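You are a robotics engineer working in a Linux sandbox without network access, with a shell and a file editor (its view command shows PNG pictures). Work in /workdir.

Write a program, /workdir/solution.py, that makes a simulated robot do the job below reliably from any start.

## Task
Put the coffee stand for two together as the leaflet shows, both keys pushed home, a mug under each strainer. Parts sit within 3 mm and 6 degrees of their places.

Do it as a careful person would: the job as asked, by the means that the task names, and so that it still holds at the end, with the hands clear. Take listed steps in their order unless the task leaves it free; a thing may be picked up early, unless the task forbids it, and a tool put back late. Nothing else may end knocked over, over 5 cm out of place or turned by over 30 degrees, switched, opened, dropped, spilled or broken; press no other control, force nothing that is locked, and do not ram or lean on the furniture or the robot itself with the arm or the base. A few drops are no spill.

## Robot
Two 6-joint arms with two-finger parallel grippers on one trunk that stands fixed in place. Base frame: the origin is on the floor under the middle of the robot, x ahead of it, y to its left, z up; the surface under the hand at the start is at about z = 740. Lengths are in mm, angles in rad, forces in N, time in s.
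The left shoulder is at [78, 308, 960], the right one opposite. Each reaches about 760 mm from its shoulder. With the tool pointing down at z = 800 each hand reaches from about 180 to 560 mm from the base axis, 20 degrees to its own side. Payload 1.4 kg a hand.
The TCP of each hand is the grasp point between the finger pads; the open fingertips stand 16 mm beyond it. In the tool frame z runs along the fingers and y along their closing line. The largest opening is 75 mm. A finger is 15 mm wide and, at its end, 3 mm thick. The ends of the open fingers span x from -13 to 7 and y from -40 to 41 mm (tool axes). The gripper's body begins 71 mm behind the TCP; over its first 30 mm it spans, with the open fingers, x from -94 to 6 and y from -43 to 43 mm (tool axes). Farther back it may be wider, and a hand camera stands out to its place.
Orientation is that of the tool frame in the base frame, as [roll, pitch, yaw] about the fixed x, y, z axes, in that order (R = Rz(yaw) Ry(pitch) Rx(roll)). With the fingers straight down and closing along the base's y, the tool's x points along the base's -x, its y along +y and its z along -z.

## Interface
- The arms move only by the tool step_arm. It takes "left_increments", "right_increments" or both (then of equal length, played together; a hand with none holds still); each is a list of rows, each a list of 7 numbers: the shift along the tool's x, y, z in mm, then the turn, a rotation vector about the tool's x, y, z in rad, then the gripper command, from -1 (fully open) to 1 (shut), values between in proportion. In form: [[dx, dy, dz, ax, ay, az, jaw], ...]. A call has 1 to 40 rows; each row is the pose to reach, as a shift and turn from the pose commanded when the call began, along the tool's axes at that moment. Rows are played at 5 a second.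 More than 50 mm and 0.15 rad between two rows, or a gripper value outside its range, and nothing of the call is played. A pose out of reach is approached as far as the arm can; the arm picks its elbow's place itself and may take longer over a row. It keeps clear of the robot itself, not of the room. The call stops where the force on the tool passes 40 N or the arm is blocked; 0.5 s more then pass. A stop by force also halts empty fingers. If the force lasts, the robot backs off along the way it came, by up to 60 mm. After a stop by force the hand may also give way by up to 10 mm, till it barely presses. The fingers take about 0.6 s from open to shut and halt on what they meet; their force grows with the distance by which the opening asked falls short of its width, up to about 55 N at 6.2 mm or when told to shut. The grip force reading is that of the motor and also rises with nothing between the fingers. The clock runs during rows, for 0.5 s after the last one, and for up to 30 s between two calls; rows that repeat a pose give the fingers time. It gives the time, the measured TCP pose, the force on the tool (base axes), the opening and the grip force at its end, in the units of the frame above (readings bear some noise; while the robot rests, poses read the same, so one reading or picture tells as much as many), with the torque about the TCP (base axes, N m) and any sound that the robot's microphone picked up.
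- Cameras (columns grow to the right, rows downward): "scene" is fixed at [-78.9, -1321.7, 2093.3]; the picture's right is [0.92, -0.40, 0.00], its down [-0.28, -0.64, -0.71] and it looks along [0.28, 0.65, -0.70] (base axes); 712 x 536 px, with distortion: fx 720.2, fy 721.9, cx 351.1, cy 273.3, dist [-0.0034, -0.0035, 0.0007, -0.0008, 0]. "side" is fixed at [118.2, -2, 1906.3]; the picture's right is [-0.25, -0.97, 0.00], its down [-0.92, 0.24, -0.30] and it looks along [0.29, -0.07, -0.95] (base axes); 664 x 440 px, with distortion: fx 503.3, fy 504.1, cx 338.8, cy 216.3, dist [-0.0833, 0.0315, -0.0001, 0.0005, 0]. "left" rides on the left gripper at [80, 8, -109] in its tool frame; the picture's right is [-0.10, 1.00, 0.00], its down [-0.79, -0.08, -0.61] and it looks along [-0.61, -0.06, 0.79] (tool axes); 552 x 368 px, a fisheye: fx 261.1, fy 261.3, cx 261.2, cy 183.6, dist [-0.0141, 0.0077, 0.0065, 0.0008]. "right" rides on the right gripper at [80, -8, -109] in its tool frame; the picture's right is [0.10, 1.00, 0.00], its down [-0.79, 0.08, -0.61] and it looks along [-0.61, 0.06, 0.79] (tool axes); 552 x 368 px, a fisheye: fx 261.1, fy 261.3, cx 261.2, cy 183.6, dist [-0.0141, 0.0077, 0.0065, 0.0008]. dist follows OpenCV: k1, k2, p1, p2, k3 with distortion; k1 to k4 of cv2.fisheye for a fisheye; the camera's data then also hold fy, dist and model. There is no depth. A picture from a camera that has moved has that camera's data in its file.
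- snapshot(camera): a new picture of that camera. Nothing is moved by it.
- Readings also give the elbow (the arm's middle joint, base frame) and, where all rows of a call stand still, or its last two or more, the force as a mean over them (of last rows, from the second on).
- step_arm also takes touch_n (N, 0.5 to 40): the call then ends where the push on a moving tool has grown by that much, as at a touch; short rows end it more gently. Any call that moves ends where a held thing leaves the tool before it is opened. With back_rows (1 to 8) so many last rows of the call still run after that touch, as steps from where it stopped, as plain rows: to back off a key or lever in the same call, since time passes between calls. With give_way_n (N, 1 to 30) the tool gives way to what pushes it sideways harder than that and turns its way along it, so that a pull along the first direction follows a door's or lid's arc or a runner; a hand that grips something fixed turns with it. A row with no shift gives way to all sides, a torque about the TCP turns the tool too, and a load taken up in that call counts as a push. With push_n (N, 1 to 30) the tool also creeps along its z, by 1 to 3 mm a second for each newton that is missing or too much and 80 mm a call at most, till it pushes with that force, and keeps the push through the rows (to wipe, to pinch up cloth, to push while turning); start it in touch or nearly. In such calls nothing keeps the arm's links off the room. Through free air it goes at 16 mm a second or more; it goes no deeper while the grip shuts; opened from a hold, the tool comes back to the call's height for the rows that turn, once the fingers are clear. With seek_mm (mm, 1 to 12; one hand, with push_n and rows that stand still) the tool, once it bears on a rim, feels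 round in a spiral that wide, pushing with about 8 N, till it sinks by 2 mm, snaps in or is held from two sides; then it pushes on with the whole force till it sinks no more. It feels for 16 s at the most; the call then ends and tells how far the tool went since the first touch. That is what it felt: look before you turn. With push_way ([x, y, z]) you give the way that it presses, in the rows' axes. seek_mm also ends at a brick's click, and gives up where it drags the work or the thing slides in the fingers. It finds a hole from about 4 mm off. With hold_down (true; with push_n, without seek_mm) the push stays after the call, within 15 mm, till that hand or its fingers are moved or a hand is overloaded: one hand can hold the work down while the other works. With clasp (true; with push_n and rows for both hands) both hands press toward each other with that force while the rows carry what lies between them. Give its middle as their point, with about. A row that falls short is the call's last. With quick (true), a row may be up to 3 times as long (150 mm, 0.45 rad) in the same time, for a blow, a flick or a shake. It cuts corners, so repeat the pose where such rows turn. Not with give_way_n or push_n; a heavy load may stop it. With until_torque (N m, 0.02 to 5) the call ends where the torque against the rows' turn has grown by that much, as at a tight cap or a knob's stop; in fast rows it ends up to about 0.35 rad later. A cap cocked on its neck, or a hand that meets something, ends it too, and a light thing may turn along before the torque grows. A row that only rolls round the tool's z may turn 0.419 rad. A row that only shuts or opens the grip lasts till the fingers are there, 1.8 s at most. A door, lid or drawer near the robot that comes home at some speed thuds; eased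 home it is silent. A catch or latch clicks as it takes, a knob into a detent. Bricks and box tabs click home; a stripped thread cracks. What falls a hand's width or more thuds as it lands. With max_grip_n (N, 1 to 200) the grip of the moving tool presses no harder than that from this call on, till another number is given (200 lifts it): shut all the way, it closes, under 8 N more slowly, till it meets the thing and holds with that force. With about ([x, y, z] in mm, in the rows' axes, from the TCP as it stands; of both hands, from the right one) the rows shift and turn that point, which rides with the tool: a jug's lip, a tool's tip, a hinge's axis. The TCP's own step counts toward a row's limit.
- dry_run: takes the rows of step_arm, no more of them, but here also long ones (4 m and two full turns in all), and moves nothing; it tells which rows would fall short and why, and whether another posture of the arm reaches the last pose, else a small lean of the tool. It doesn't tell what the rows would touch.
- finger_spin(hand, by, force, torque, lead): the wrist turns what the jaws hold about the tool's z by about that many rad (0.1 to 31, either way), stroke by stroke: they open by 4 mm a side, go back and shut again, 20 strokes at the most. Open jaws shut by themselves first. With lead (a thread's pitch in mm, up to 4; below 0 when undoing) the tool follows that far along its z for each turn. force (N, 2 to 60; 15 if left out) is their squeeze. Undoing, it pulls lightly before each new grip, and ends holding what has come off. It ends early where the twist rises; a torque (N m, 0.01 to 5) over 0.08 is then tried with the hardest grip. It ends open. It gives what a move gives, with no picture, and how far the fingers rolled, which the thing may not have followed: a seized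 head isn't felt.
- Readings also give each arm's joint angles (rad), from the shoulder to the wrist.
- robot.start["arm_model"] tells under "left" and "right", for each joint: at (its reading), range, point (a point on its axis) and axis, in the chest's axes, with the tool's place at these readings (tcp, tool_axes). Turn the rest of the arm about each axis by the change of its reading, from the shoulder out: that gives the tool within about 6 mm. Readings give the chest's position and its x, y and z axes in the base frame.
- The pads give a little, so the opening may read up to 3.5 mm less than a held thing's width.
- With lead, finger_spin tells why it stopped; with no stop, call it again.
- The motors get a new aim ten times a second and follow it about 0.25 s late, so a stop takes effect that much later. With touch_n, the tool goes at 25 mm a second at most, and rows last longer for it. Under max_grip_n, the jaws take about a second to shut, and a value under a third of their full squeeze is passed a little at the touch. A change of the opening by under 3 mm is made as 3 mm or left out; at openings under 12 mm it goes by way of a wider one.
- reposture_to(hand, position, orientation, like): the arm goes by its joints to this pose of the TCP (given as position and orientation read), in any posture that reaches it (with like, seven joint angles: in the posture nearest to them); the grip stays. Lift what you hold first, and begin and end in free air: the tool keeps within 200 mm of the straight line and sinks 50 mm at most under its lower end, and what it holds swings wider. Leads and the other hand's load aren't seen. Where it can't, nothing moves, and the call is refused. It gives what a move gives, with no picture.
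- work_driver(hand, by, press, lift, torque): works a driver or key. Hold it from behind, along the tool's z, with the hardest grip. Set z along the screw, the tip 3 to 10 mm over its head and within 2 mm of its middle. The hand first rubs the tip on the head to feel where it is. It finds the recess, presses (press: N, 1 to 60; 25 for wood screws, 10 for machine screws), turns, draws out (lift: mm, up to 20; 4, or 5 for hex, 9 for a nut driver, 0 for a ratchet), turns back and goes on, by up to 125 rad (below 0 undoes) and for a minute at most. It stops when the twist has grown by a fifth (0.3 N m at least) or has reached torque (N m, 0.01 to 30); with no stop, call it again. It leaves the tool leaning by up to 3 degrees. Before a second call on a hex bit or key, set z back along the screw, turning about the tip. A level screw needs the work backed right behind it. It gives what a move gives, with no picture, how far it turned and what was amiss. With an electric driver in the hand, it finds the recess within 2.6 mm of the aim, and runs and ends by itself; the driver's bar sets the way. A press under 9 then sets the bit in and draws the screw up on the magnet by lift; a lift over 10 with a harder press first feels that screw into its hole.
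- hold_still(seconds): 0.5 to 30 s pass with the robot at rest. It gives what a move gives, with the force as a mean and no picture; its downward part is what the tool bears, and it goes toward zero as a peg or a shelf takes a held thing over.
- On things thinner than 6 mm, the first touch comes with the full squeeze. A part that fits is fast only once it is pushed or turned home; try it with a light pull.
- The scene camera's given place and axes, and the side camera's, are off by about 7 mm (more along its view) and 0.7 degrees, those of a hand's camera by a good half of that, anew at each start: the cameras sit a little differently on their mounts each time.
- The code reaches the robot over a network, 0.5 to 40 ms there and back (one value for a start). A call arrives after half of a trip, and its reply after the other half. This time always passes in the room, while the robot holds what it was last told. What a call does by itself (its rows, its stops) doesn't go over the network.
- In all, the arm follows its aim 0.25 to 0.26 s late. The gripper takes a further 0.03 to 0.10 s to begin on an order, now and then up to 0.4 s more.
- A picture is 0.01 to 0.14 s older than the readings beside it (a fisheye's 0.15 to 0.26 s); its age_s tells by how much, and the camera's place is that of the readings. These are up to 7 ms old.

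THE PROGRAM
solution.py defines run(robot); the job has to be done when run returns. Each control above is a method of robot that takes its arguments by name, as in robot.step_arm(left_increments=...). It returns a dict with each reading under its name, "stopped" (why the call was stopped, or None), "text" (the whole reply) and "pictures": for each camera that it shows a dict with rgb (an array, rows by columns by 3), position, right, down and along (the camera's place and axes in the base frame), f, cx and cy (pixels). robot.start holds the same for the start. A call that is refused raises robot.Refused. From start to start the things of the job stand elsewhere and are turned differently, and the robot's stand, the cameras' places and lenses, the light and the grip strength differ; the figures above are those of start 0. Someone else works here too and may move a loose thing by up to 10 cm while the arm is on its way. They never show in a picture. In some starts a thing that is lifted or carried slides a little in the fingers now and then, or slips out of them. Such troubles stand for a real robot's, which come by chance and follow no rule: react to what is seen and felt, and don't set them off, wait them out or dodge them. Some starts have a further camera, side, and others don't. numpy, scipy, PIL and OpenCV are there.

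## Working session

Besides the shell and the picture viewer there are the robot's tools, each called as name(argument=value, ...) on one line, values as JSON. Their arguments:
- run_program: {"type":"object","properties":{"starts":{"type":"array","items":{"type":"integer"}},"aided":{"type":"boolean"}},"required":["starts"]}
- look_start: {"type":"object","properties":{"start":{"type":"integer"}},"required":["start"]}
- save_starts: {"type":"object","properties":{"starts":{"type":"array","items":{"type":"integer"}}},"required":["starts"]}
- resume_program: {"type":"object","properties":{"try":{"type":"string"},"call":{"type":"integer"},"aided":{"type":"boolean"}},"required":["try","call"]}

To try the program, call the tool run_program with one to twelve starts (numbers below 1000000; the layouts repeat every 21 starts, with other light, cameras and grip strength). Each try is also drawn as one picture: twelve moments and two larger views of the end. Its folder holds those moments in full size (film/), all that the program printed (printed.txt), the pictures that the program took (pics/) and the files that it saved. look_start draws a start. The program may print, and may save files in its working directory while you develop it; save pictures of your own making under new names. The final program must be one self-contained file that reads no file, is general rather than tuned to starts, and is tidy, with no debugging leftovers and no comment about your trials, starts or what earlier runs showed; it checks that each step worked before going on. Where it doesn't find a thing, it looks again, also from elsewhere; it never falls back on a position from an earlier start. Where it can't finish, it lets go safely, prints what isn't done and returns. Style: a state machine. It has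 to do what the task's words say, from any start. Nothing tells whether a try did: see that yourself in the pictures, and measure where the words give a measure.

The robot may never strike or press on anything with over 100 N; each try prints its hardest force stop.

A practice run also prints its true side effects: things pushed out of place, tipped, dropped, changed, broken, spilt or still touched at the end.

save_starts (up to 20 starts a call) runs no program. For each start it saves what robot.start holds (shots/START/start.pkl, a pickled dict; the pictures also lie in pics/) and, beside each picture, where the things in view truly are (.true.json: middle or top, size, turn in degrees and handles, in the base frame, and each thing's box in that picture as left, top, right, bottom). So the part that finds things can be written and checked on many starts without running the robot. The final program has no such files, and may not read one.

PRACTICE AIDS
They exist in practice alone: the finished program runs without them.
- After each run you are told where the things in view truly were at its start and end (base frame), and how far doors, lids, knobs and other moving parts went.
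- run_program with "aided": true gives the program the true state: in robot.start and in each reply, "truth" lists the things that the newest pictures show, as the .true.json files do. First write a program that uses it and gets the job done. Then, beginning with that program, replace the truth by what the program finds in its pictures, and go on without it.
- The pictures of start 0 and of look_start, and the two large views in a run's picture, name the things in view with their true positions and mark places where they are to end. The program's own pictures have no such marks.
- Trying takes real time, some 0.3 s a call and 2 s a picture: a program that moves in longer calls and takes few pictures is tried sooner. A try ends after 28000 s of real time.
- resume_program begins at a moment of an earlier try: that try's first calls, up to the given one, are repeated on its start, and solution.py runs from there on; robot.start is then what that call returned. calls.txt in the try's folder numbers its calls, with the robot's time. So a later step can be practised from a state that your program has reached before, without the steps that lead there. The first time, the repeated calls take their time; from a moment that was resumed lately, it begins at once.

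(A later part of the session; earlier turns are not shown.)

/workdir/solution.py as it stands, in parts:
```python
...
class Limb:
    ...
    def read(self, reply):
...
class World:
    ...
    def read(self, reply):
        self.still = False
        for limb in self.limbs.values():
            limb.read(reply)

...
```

View /workdir/runs/030_start92/film.png

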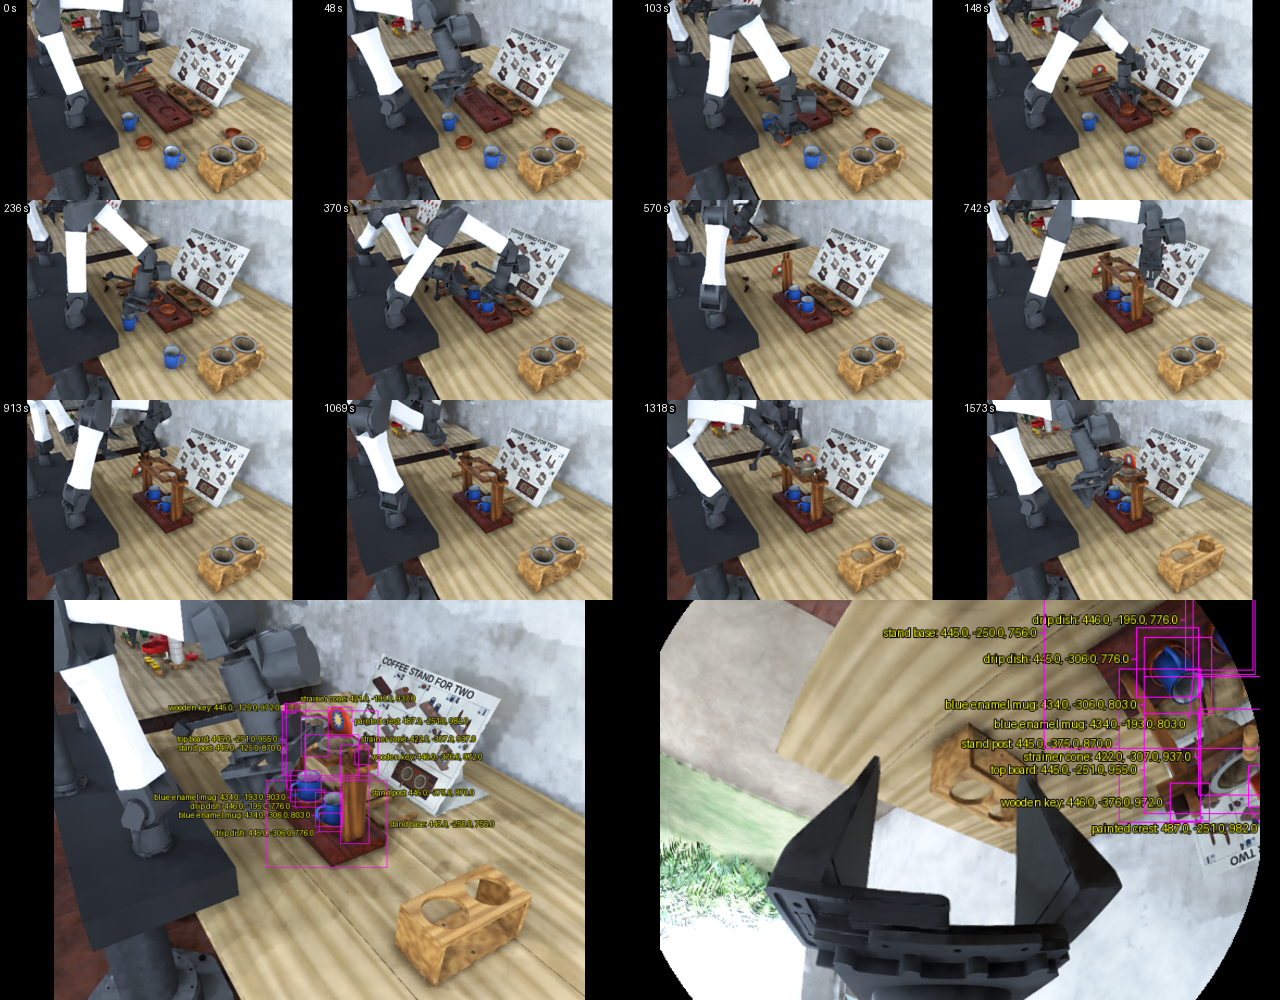

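```bash
cd /workdir; cmp solution.py tmp/final_030.py && echo same
```

```text
same
```

run_program(starts=[97,98,99,100,101,102,103,104,105])

```text
start 97: the program ran to its end; ended at 1443 s after 1250 calls; force stops 0; side effects: none; picture: runs/031_start97/film.png
truly, at the start (base frame, mm): stand post middle [520.0, 103.0, 749.0], turned 177.0 degrees; wooden key middle [349.0, 289.0, 750.0], turned -76.0 degrees; drip dish middle [283.0, -405.0, 748.0], turned 64.0 degrees; blue enamel mug middle [313.0, -264.0, 771.0], turned -97.0 degrees; strainer cone middle [412.0, -549.0, 812.0], turned 0.0 degrees; stand post middle [514.0, 203.0, 749.0], turned 169.0 degrees; wooden key middle [513.0, 350.0, 750.0], turned -6.0 degrees; drip dish middle [676.0, -344.0, 748.0], turned 145.0 degrees; blue enamel mug middle [424.0, -327.0, 771.0], turned -159.0 degrees; strainer cone middle [508.0, -549.0, 812.0], turned 0.0 degrees; top board middle [642.0, -103.0, 759.0], turned -90.0 degrees; painted crest middle [530.0, 280.0, 776.0], turned 0.0 degrees; stand base middle [445.0, -100.0, 756.0], turned -90.0 degrees
truly, at the end (base frame, mm): stand post middle [445.0, -225.0, 870.0], turned -91.0 degrees; wooden key middle [446.0, 25.0, 972.0], turned -90.0 degrees; drip dish middle [446.0, -156.0, 776.0], turned 94.0 degrees; blue enamel mug middle [434.0, -156.0, 803.0], turned 179.0 degrees; strainer cone middle [422.0, -155.0, 937.0], turned -90.0 degrees; stand post middle [446.0, 25.0, 870.0], turned -90.0 degrees; wooden key middle [445.0, -226.0, 972.0], turned 89.0 degrees; drip dish middle [445.0, -44.0, 776.0], turned -109.0 degrees; blue enamel mug middle [435.0, -44.0, 803.0], turned -179.0 degrees; strainer cone middle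 [422.0, -44.0, 937.0], turned -90.0 degrees; top board middle [446.0, -100.0, 955.0], turned -90.0 degrees; painted crest middle [488.0, -101.0, 982.0], turned -89.0 degrees
Trouble: the dish has shifted in the fingers

start 98: the program ran to its end; ended at 1531 s after 1285 calls; force stops 0; side effects: none; picture: runs/031_start98/film.png
truly, at the start (base frame, mm): stand post middle [525.0, 208.0, 749.0], turned 179.0 degrees; wooden key middle [659.0, 315.0, 750.0], turned -179.0 degrees; drip dish middle [244.0, -129.0, 748.0], turned -85.0 degrees; blue enamel mug middle [358.0, -283.0, 771.0], turned 87.0 degrees; strainer cone middle [412.0, -449.0, 812.0], turned 0.0 degrees; stand post middle [469.0, 288.0, 749.0], turned 178.0 degrees; wooden key middle [256.0, 301.0, 750.0], turned 24.0 degrees; drip dish middle [556.0, -230.0, 748.0], turned -173.0 degrees; blue enamel mug middle [652.0, -342.0, 771.0], turned -44.0 degrees; strainer cone middle [508.0, -449.0, 812.0], turned 0.0 degrees; top board middle [600.0, 0.0, 759.0], turned -90.0 degrees; painted crest middle [530.0, 380.0, 776.0], turned 0.0 degrees; stand base middle [445.0, 0.0, 756.0], turned -90.0 degrees
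truly, at the end (base frame, mm): stand post middle [445.0, -125.0, 870.0], turned 90.0 degrees; wooden key middle [445.0, -125.0, 972.0], turned 90.0 degrees; drip dish middle [444.0, -55.0, 776.0], turned -41.0 degrees; blue enamel mug middle [434.0, -57.0, 803.0], turned -179.0 degrees; strainer cone middle [420.0, -55.0, 937.0], turned -87.0 degrees; stand post middle [445.0, 125.0, 870.0], turned -90.0 degrees; wooden key middle [445.0, 125.0, 972.0], turned -89.0 degrees; drip dish middle [446.0, 57.0, 776.0], turned -144.0 degrees; blue enamel mug middle [434.0, 55.0, 803.0], turned 180.0 degrees; strainer cone middle [421.0, 57.0, 937.0], turned -89.0 degrees; top board middle [446.0, 0.0, 955.0], turned -90.0 degrees; painted crest middle [488.0, 0.0, 982.0], turned -89.0 degrees

start 99: the program ran to its end; ended at 1545 s after 1317 calls; force stops 0; side effects: none; picture: runs/031_start99/film.png
truly, at the start (base frame, mm): stand post middle [580.0, 207.0, 749.0], turned -177.0 degrees; wooden key middle [325.0, 353.0, 750.0], turned 71.0 degrees; drip dish middle [282.0, -399.0, 748.0], turned 3.0 degrees; blue enamel mug middle [451.0, -246.0, 771.0], turned 92.0 degrees; strainer cone middle [462.0, -449.0, 812.0], turned 0.0 degrees; stand post middle [589.0, 299.0, 749.0], turned -175.0 degrees; wooden key middle [211.0, 175.0, 750.0], turned -159.0 degrees; drip dish middle [566.0, -274.0, 748.0], turned 174.0 degrees; blue enamel mug middle [332.0, -219.0, 771.0], turned -46.0 degrees; strainer cone middle [558.0, -449.0, 812.0], turned 0.0 degrees; top board middle [650.0, 0.0, 759.0], turned -90.0 degrees; painted crest middle [580.0, 380.0, 776.0], turned 0.0 degrees; stand base middle [495.0, 0.0, 756.0], turned -90.0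 degrees
truly, at the end (base frame, mm): stand post middle [495.0, 125.0, 870.0], turned -89.0 degrees; wooden key middle [495.0, -126.0, 972.0], turned 90.0 degrees; drip dish middle [495.0, -55.0, 776.0], turned -14.0 degrees; blue enamel mug middle [484.0, 56.0, 803.0], turned -178.0 degrees; strainer cone middle [471.0, -55.0, 937.0], turned -90.0 degrees; stand post middle [495.0, -125.0, 870.0], turned 90.0 degrees; wooden key middle [495.0, 125.0, 972.0], turned -89.0 degrees; drip dish middle [496.0, 55.0, 776.0], turned -123.0 degrees; blue enamel mug middle [483.0, -56.0, 803.0], turned 178.0 degrees; strainer cone middle [471.0, 56.0, 937.0], turned -90.0 degrees; top board middle [496.0, 0.0, 955.0], turned -90.0 degrees; painted crest middle [538.0, -1.0, 982.0], turned -90.0 degrees

start 100: the program ran to its end; ended at 1679 s after 1411 calls; force stops 0; side effects: none; picture: runs/031_start100/film.png
truly, at the start (base frame, mm): stand post middle [501.0, 123.0, 749.0], turned 179.0 degrees; wooden key middle [253.0, -23.0, 750.0], turned 32.0 degrees; drip dish middle [300.0, -378.0, 748.0], turned -12.0 degrees; blue enamel mug middle [416.0, -327.0, 771.0], turned 169.0 degrees; strainer cone middle [412.0, -549.0, 812.0], turned 0.0 degrees; stand post middle [520.0, 207.0, 749.0], turned 180.0 degrees; wooden key middle [665.0, 144.0, 750.0], turned -11.0 degrees; drip dish middle [517.0, -321.0, 748.0], turned -90.0 degrees; blue enamel mug middle [294.0, -248.0, 771.0], turned -163.0 degrees; strainer cone middle [508.0, -549.0, 812.0], turned 0.0 degrees; top board middle [614.0, -320.0, 754.0], turned 88.0 degrees; painted crest middle [530.0, 280.0, 776.0], turned 0.0 degrees
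truly, at the end (base frame, mm): stand post middle [445.0, -225.0, 870.0], turned -90.0 degrees; wooden key middle [445.0, 25.0, 972.0], turned -90.0 degrees; drip dish middle [446.0, -156.0, 776.0], turned -117.0 degrees; blue enamel mug middle [435.0, -156.0, 803.0], turned -178.0 degrees; strainer cone middle [421.0, -155.0, 937.0], turned -90.0 degrees; stand post middle [445.0, 25.0, 870.0], turned -90.0 degrees; wooden key middle [445.0, -226.0, 972.0], turned 90.0 degrees; drip dish middle [445.0, -45.0, 776.0], turned -59.0 degrees; blue enamel mug middle [434.0, -42.0, 803.0], turned -178.0 degrees; strainer cone middle [422.0, -45.0, 937.0], turned -90.0 degrees; top board middle [445.0, -100.0, 955.0], turned -90.0 degrees; painted crest middle [488.0, -101.0, 982.0], turned -90.0 degrees
Trouble: the post has left the fingers

start 101: the program ran to its end; ended at 1807 s after 1596 calls; force stops 0; side effects: none; picture: runs/031_start101/film.png
truly, at the start (base frame, mm): stand post middle [498.0, -34.0, 749.0], turned 178.0 degrees; wooden key middle [328.0, -104.0, 750.0], turned -171.0 degrees; drip dish middle [428.0, -815.0, 748.0], turned 35.0 degrees; blue enamel mug middle [358.0, -534.0, 771.0], turned 165.0 degrees; strainer cone middle [412.0, -699.0, 812.0], turned 0.0 degrees; stand post middle [470.0, 51.0, 749.0], turned 175.0 degrees; wooden key middle [649.0, 114.0, 750.0], turned 10.0 degrees; drip dish middle [532.0, -552.0, 748.0], turned 26.0 degrees; blue enamel mug middle [236.0, -263.0, 771.0], turned 146.0 degrees; strainer cone middle [508.0, -699.0, 812.0], turned 0.0 degrees; top board middle [591.0, -246.0, 759.0], turned -90.0 degrees; painted crest middle [530.0, 130.0, 776.0], turned 0.0 degrees
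truly, at the end (base frame, mm): stand post middle [445.0, -375.0, 870.0], turned -91.0 degrees; wooden key middle [445.0, -124.0, 972.0], turned -90.0 degrees; drip dish middle [445.0, -305.0, 776.0], turned 132.0 degrees; blue enamel mug middle [434.0, -193.0, 803.0], turned -179.0 degrees; strainer cone middle [422.0, -306.0, 937.0], turned -90.0 degrees; stand post middle [445.0, -125.0, 870.0], turned -90.0 degrees; wooden key middle [445.0, -376.0, 972.0], turned 90.0 degrees; drip dish middle [447.0, -194.0, 776.0], turned 52.0 degrees; blue enamel mug middle [434.0, -306.0, 803.0], turned -179.0 degrees; strainer cone middle [421.0, -194.0, 937.0], turned -90.0 degrees; top board middle [445.0, -250.0, 955.0], turned -90.0 degrees; painted crest middle [488.0, -250.0, 982.0], turned 91.0 degrees; stand base middle [445.0, -250.0, 756.0], turned -90.0 degrees
Trouble: the dish doesn't go into its seat
Trouble: the key has shifted in the fingers

start 102: the program ran to its end; ended at 1730 s after 1480 calls; force stops 0; side effects: none; picture: runs/031_start102/film.png
truly, at the start (base frame, mm): stand post middle [550.0, 204.0, 749.0], turned 180.0 degrees; wooden key middle [327.0, 148.0, 750.0], turned -128.0 degrees; drip dish middle [313.0, -103.0, 748.0], turned 84.0 degrees; blue enamel mug middle [371.0, -305.0, 771.0], turned -9.0 degrees; strainer cone middle [462.0, -449.0, 812.0], turned 0.0 degrees; stand post middle [550.0, 308.0, 749.0], turned -173.0 degrees; wooden key middle [358.0, 451.0, 750.0], turned -158.0 degrees; drip dish middle [522.0, -229.0, 748.0], turned 24.0 degrees; blue enamel mug middle [650.0, -287.0, 771.0], turned -55.0 degrees; strainer cone middle [558.0, -449.0, 812.0], turned 0.0 degrees; top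 board middle [653.0, 3.0, 759.0], turned -90.0 degrees; painted crest middle [580.0, 380.0, 776.0], turned 0.0 degrees; stand base middle [495.0, 0.0, 756.0], turned -90.0 degrees
truly, at the end (base frame, mm): stand post middle [495.0, -125.0, 870.0], turned -91.0 degrees; wooden key middle [495.0, 125.0, 972.0], turned -90.0 degrees; drip dish middle [494.0, 56.0, 776.0], turned 59.0 degrees; blue enamel mug middle [484.0, -57.0, 803.0], turned -179.0 degrees; strainer cone middle [471.0, -55.0, 937.0], turned -90.0 degrees; stand post middle [495.0, 125.0, 870.0], turned -90.0 degrees; wooden key middle [495.0, -125.0, 972.0], turned 90.0 degrees; drip dish middle [496.0, -55.0, 776.0], turned 40.0 degrees; blue enamel mug middle [485.0, 55.0, 803.0], turned -180.0 degrees; strainer cone middle [473.0, 57.0, 937.0], turned -90.0 degrees; top board middle [496.0, 0.0, 955.0], turned -90.0 degrees; painted crest middle [538.0, 0.0, 982.0], turned -91.0 degrees
Trouble: the dish isn't where it was

start 103: the program ran to its end; ended at 1666 s after 1443 calls; force stops 0; side effects: none; picture: runs/031_start103/film.png
truly, at the start (base frame, mm): stand post middle [508.0, 206.0, 749.0], turned -178.0 degrees; wooden key middle [317.0, 249.0, 750.0], turned 17.0 degrees; drip dish middle [653.0, -430.0, 748.0], turned -137.0 degrees; blue enamel mug middle [358.0, -231.0, 771.0], turned -131.0 degrees; strainer cone middle [412.0, -449.0, 812.0], turned 0.0 degrees; stand post middle [555.0, 323.0, 749.0], turned -178.0 degrees; wooden key middle [355.0, 392.0, 750.0], turned 163.0 degrees; drip dish middle [678.0, -230.0, 748.0], turned 119.0 degrees; blue enamel mug middle [484.0, -223.0, 771.0], turned 17.0 degrees; strainer cone middle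 [508.0, -449.0, 812.0], turned 0.0 degrees; top board middle [600.0, 0.0, 759.0], turned -90.0 degrees; painted crest middle [530.0, 380.0, 776.0], turned 0.0 degrees
truly, at the end (base frame, mm): stand post middle [445.0, 125.0, 870.0], turned -90.0 degrees; wooden key middle [445.0, 125.0, 972.0], turned -90.0 degrees; drip dish middle [444.0, 56.0, 776.0], turned -76.0 degrees; blue enamel mug middle [433.0, -55.0, 803.0], turned -179.0 degrees; strainer cone middle [422.0, -57.0, 937.0], turned -92.0 degrees; stand post middle [445.0, -125.0, 870.0], turned 89.0 degrees; wooden key middle [445.0, -126.0, 972.0], turned 89.0 degrees; drip dish middle [444.0, -57.0, 776.0], turned -21.0 degrees; blue enamel mug middle [433.0, 57.0, 803.0], turned -179.0 degrees; strainer cone middle [422.0, 56.0, 937.0], turned -90.0 degrees; top board middle [446.0, -1.0, 955.0], turned -90.0 degrees; painted crest middle [488.0, -1.0, 982.0], turned -89.0 degrees
Trouble: the dish has shifted in the fingers
Trouble: the mug isn't where it was

start 104: the program ran to its end; ended at 1704 s after 1442 calls; force stops 0; side effects: none; picture: runs/031_start104/film.png
truly, at the start (base frame, mm): stand post middle [551.0, 112.0, 749.0], turned -174.0 degrees; wooden key middle [588.0, 367.0, 750.0], turned -119.0 degrees; drip dish middle [233.0, -425.0, 748.0], turned 8.0 degrees; blue enamel mug middle [360.0, -368.0, 771.0], turned -70.0 degrees; strainer cone middle [462.0, -549.0, 812.0], turned 0.0 degrees; stand post middle [568.0, 211.0, 749.0], turned 175.0 degrees; wooden key middle [414.0, 235.0, 750.0], turned 78.0 degrees; drip dish middle [342.0, -215.0, 748.0], turned 26.0 degrees; blue enamel mug middle [636.0, -311.0, 771.0], turned -14.0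 degrees; strainer cone middle [558.0, -549.0, 812.0], turned 0.0 degrees; top board middle [650.0, -100.0, 759.0], turned -90.0 degrees; painted crest middle [580.0, 280.0, 776.0], turned 0.0 degrees; stand base middle [495.0, -100.0, 756.0], turned -90.0 degrees
truly, at the end (base frame, mm): stand post middle [495.0, -225.0, 870.0], turned 90.0 degrees; wooden key middle [495.0, -225.0, 972.0], turned 90.0 degrees; drip dish middle [495.0, -155.0, 776.0], turned 30.0 degrees; blue enamel mug middle [484.0, -155.0, 803.0], turned 178.0 degrees; strainer cone middle [471.0, -155.0, 937.0], turned -90.0 degrees; stand post middle [495.0, 25.0, 870.0], turned -90.0 degrees; wooden key middle [495.0, 26.0, 972.0], turned -90.0 degrees; drip dish middle [495.0, -44.0, 776.0], turned -168.0 degrees; blue enamel mug middle [484.0, -44.0, 803.0], turned 179.0 degrees; strainer cone middle [471.0, -43.0, 937.0], turned -90.0 degrees; top board middle [495.0, -99.0, 955.0], turned -90.0 degrees; painted crest middle [538.0, -99.0, 982.0], turned -89.0 degrees
Trouble: the dish has left the fingers

start 105: the program ran to its end; ended at 1812 s after 1513 calls; force stops 0; side effects: none; picture: runs/031_start105/film.png
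truly, at the start (base frame, mm): stand post middle [569.0, 175.0, 749.0], turned -179.0 degrees; wooden key middle [573.0, 452.0, 750.0], turned -133.0 degrees; drip dish middle [584.0, -582.0, 748.0], turned 156.0 degrees; blue enamel mug middle [433.0, -279.0, 771.0], turned 69.0 degrees; strainer cone middle [462.0, -499.0, 812.0], turned 0.0 degrees; stand post middle [580.0, 269.0, 749.0], turned 175.0 degrees; wooden key middle [410.0, 190.0, 750.0], turned 72.0 degrees; drip dish middle [322.0, 13.0, 748.0], turned -67.0 degrees; blue enamel mug middle [653.0, -272.0, 771.0], turned -68.0 degrees; strainer cone middle [558.0, -499.0, 812.0], turned 0.0 degrees; top board middle [650.0, -50.0, 759.0], turned -90.0 degrees; painted crest middle [580.0, 330.0, 776.0], turned 0.0 degrees; stand base middle [495.0, -50.0, 756.0], turned -90.0 degrees
truly, at the end (base frame, mm): stand post middle [495.0, -175.0, 870.0], turned 90.0 degrees; wooden key middle [495.0, -176.0, 972.0], turned 90.0 degrees; drip dish middle [495.0, 6.0, 776.0], turned 99.0 degrees; blue enamel mug middle [484.0, -105.0, 803.0], turned -179.0 degrees; strainer cone middle [471.0, -107.0, 937.0], turned -90.0 degrees; stand post middle [495.0, 75.0, 870.0], turned -90.0 degrees; wooden key middle [495.0, 75.0, 972.0], turned -90.0 degrees; drip dish middle [495.0, -106.0, 776.0], turned 68.0 degrees; blue enamel mug middle [484.0, 6.0, 803.0], turned -180.0 degrees; strainer cone middle [472.0, 7.0, 937.0], turned -90.0 degrees; top board middle [495.0, -50.0, 955.0], turned -90.0 degrees; painted crest middle [538.0, -51.0, 982.0], turned -91.0 degrees
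```

```bash
cd /workdir; python3 - <<'EOF'
s=open('tmp/meas.py').read()
new='''R={
97:((445,-100,-90),[(445,-225,-91),(446,25,-90)],[(446,25,-90),(445,-226,89)],[(446,-156,0),(445,-44,0)],[(434,-156,179),(435,-44,-179)],[(422,-155,-90),(422,-44,-90)],[(446,-100,-90)],[(488,-101,-89)]),
98:((445,0,-90),[(445,-125,90),(445,125,-90)],[(445,-125,90),(445,125,-89)],[(444,-55,0),(446,57,0)],[(434,-57,-179),(434,55,180)],[(420,-55,-87),(421,57,-89)],[(446,0,-90)],[(488,0,-89)]),
99:((495,0,-90),[(495,125,-89),(495,-125,90)],[(495,-126,90),(495,125,-89)],[(495,-55,0),(496,55,0)],[(484,56,-178),(483,-56,178)],[(471,-55,-90),(471,56,-90)],[(496,0,-90)],[(538,-1,-90)]),
100:((445,-100,-90),[(445,-225,-90),(445,25,-90)],[(445,25,-90),(445,-226,90)],[(446,-156,0),(445,-45,0)],[(435,-156,-178),(434,-42,-178)],[(421,-155,-90),(422,-45,-90)],[(445,-100,-90)],[(488,-101,-90)]),
101:((445,-250,-90),[(445,-375,-91),(445,-125,-90)],[(445,-124,-90),(445,-376,90)],[(445,-305,0),(447,-194,0)],[(434,-193,-179),(434,-306,-179)],[(422,-306,-90),(421,-194,-90)],[(445,-250,-90)],[(488,-250,91)]),
102:((495,0,-90),[(495,-125,-91),(495,125,-90)],[(495,125,-90),(495,-125,90)],[(494,56,0),(496,-55,0)],[(484,-57,-179),(485,55,180)],[(471,-55,-90),(473,57,-90)],[(496,0,-90)],[(538,0,-91)]),
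103:((445,0,-90),[(445,125,-90),(445,-125,89)],[(445,125,-90),(445,-126,89)],[(444,56,0),(444,-57,0)],[(433,-55,-179),(433,57,-179)],[(422,-57,-92),(422,56,-90)],[(446,-1,-90)],[(488,-1,-89)]),
104:((495,-100,-90),[(495,-225,90),(495,25,-90)],[(495,-225,90),(495,26,-90)],[(495,-155,0),(495,-44,0)],[(484,-155,178),(484,-44,179)],[(471,-155,-90),(471,-43,-90)],[(495,-99,-90)],[(538,-99,-89)]),
105:((495,-50,-90),[(495,-175,90),(495,75,-90)],[(495,-176,90),(495,75,-90)],[(495,6,0),(495,-106,0)],[(484,-105,-179),(484,6,180)],[(471,-107,-90),(472,7,-90)],[(495,-50,-90)],[(538,-51,-91)])}
'''
exec(s[:s.index('R={')]+new+s[s.index('K=['):])
EOF
cmp solution.py tmp/final_030.py && cmp solution.py runs/031_start105/solution.py && echo unchanged
```

```text
97 post 1.0/1  key 1.0/1  dish 1.0/0  mug 1.0/1  strainer 1.4/0  board 1.0/0  crest 1.4/1
98 post 0.0/0  key 0.0/1  dish 1.4/0  mug 1.0/1  strainer 1.4/3  board 1.0/0  crest 1.0/1
99 post 0.0/1  key 1.0/1  dish 1.4/0  mug 1.0/2  strainer 1.0/0  board 1.0/0  crest 1.4/0
100 post 0.0/0  key 1.0/0  dish 1.0/0  mug 2.0/2  strainer 1.4/0  board 0.0/0  crest 1.4/0
101 post 0.0/1  key 1.0/0  dish 2.0/0  mug 1.0/1  strainer 1.0/0  board 0.0/0  crest 1.0/1
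102 post 0.0/1  key 0.0/0  dish 1.4/0  mug 1.4/1  strainer 2.2/0  board 1.0/0  crest 1.0/1
103 post 0.0/1  key 1.0/1  dish 1.4/0  mug 1.4/1  strainer 1.4/2  board 1.4/0  crest 1.4/1
104 post 0.0/0  key 1.0/0  dish 1.0/0  mug 1.0/2  strainer 1.0/0  board 1.0/0  crest 1.4/1
105 post 0.0/0  key 1.0/0  dish 0.0/0  mug 1.0/1  strainer 1.4/0  board 0.0/0  crest 1.4/1
unchanged
```

View /workdir/runs/031_start100/film.png

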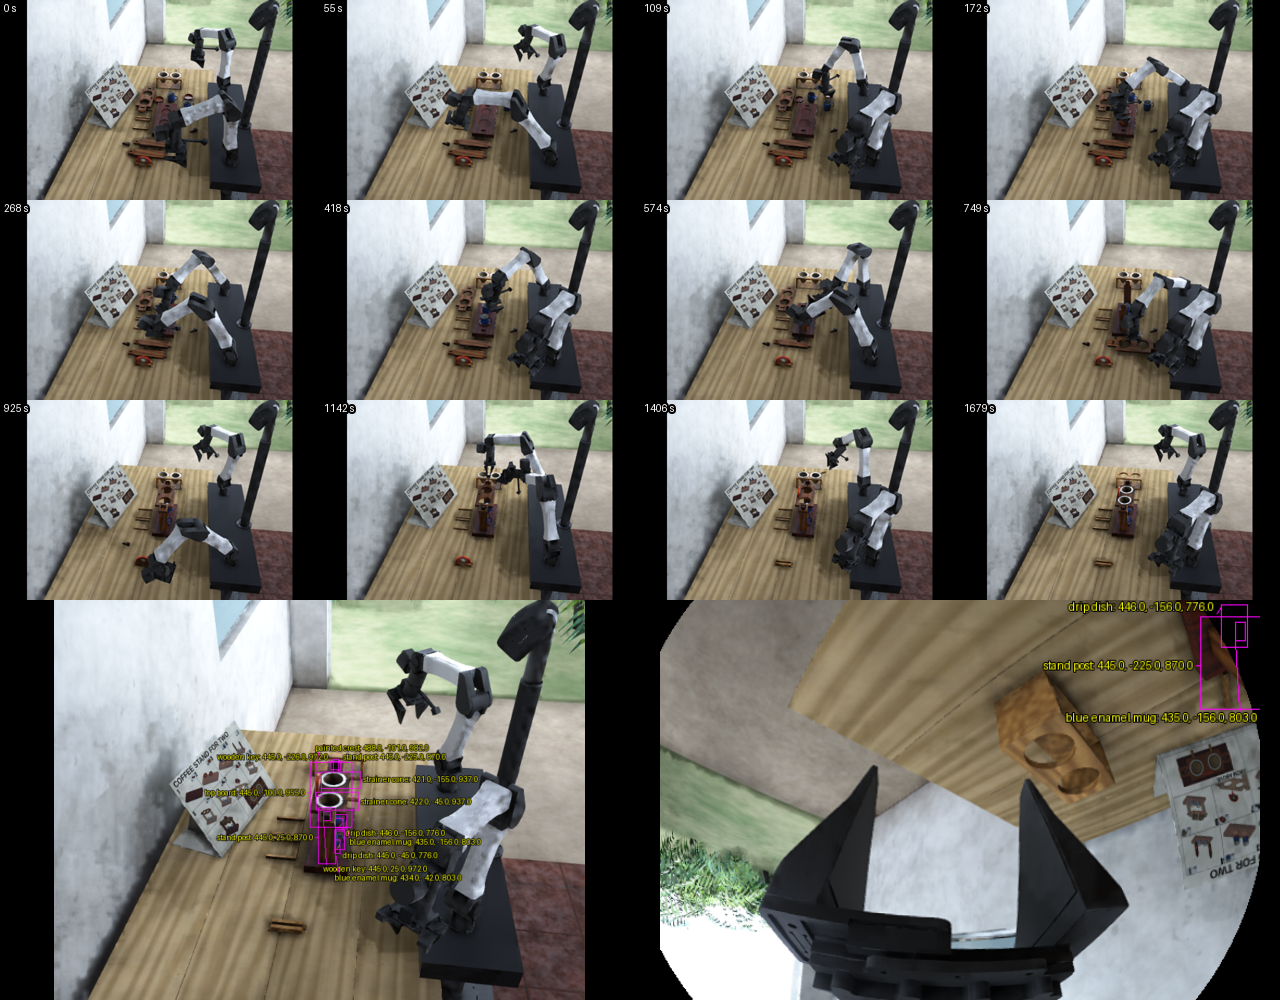

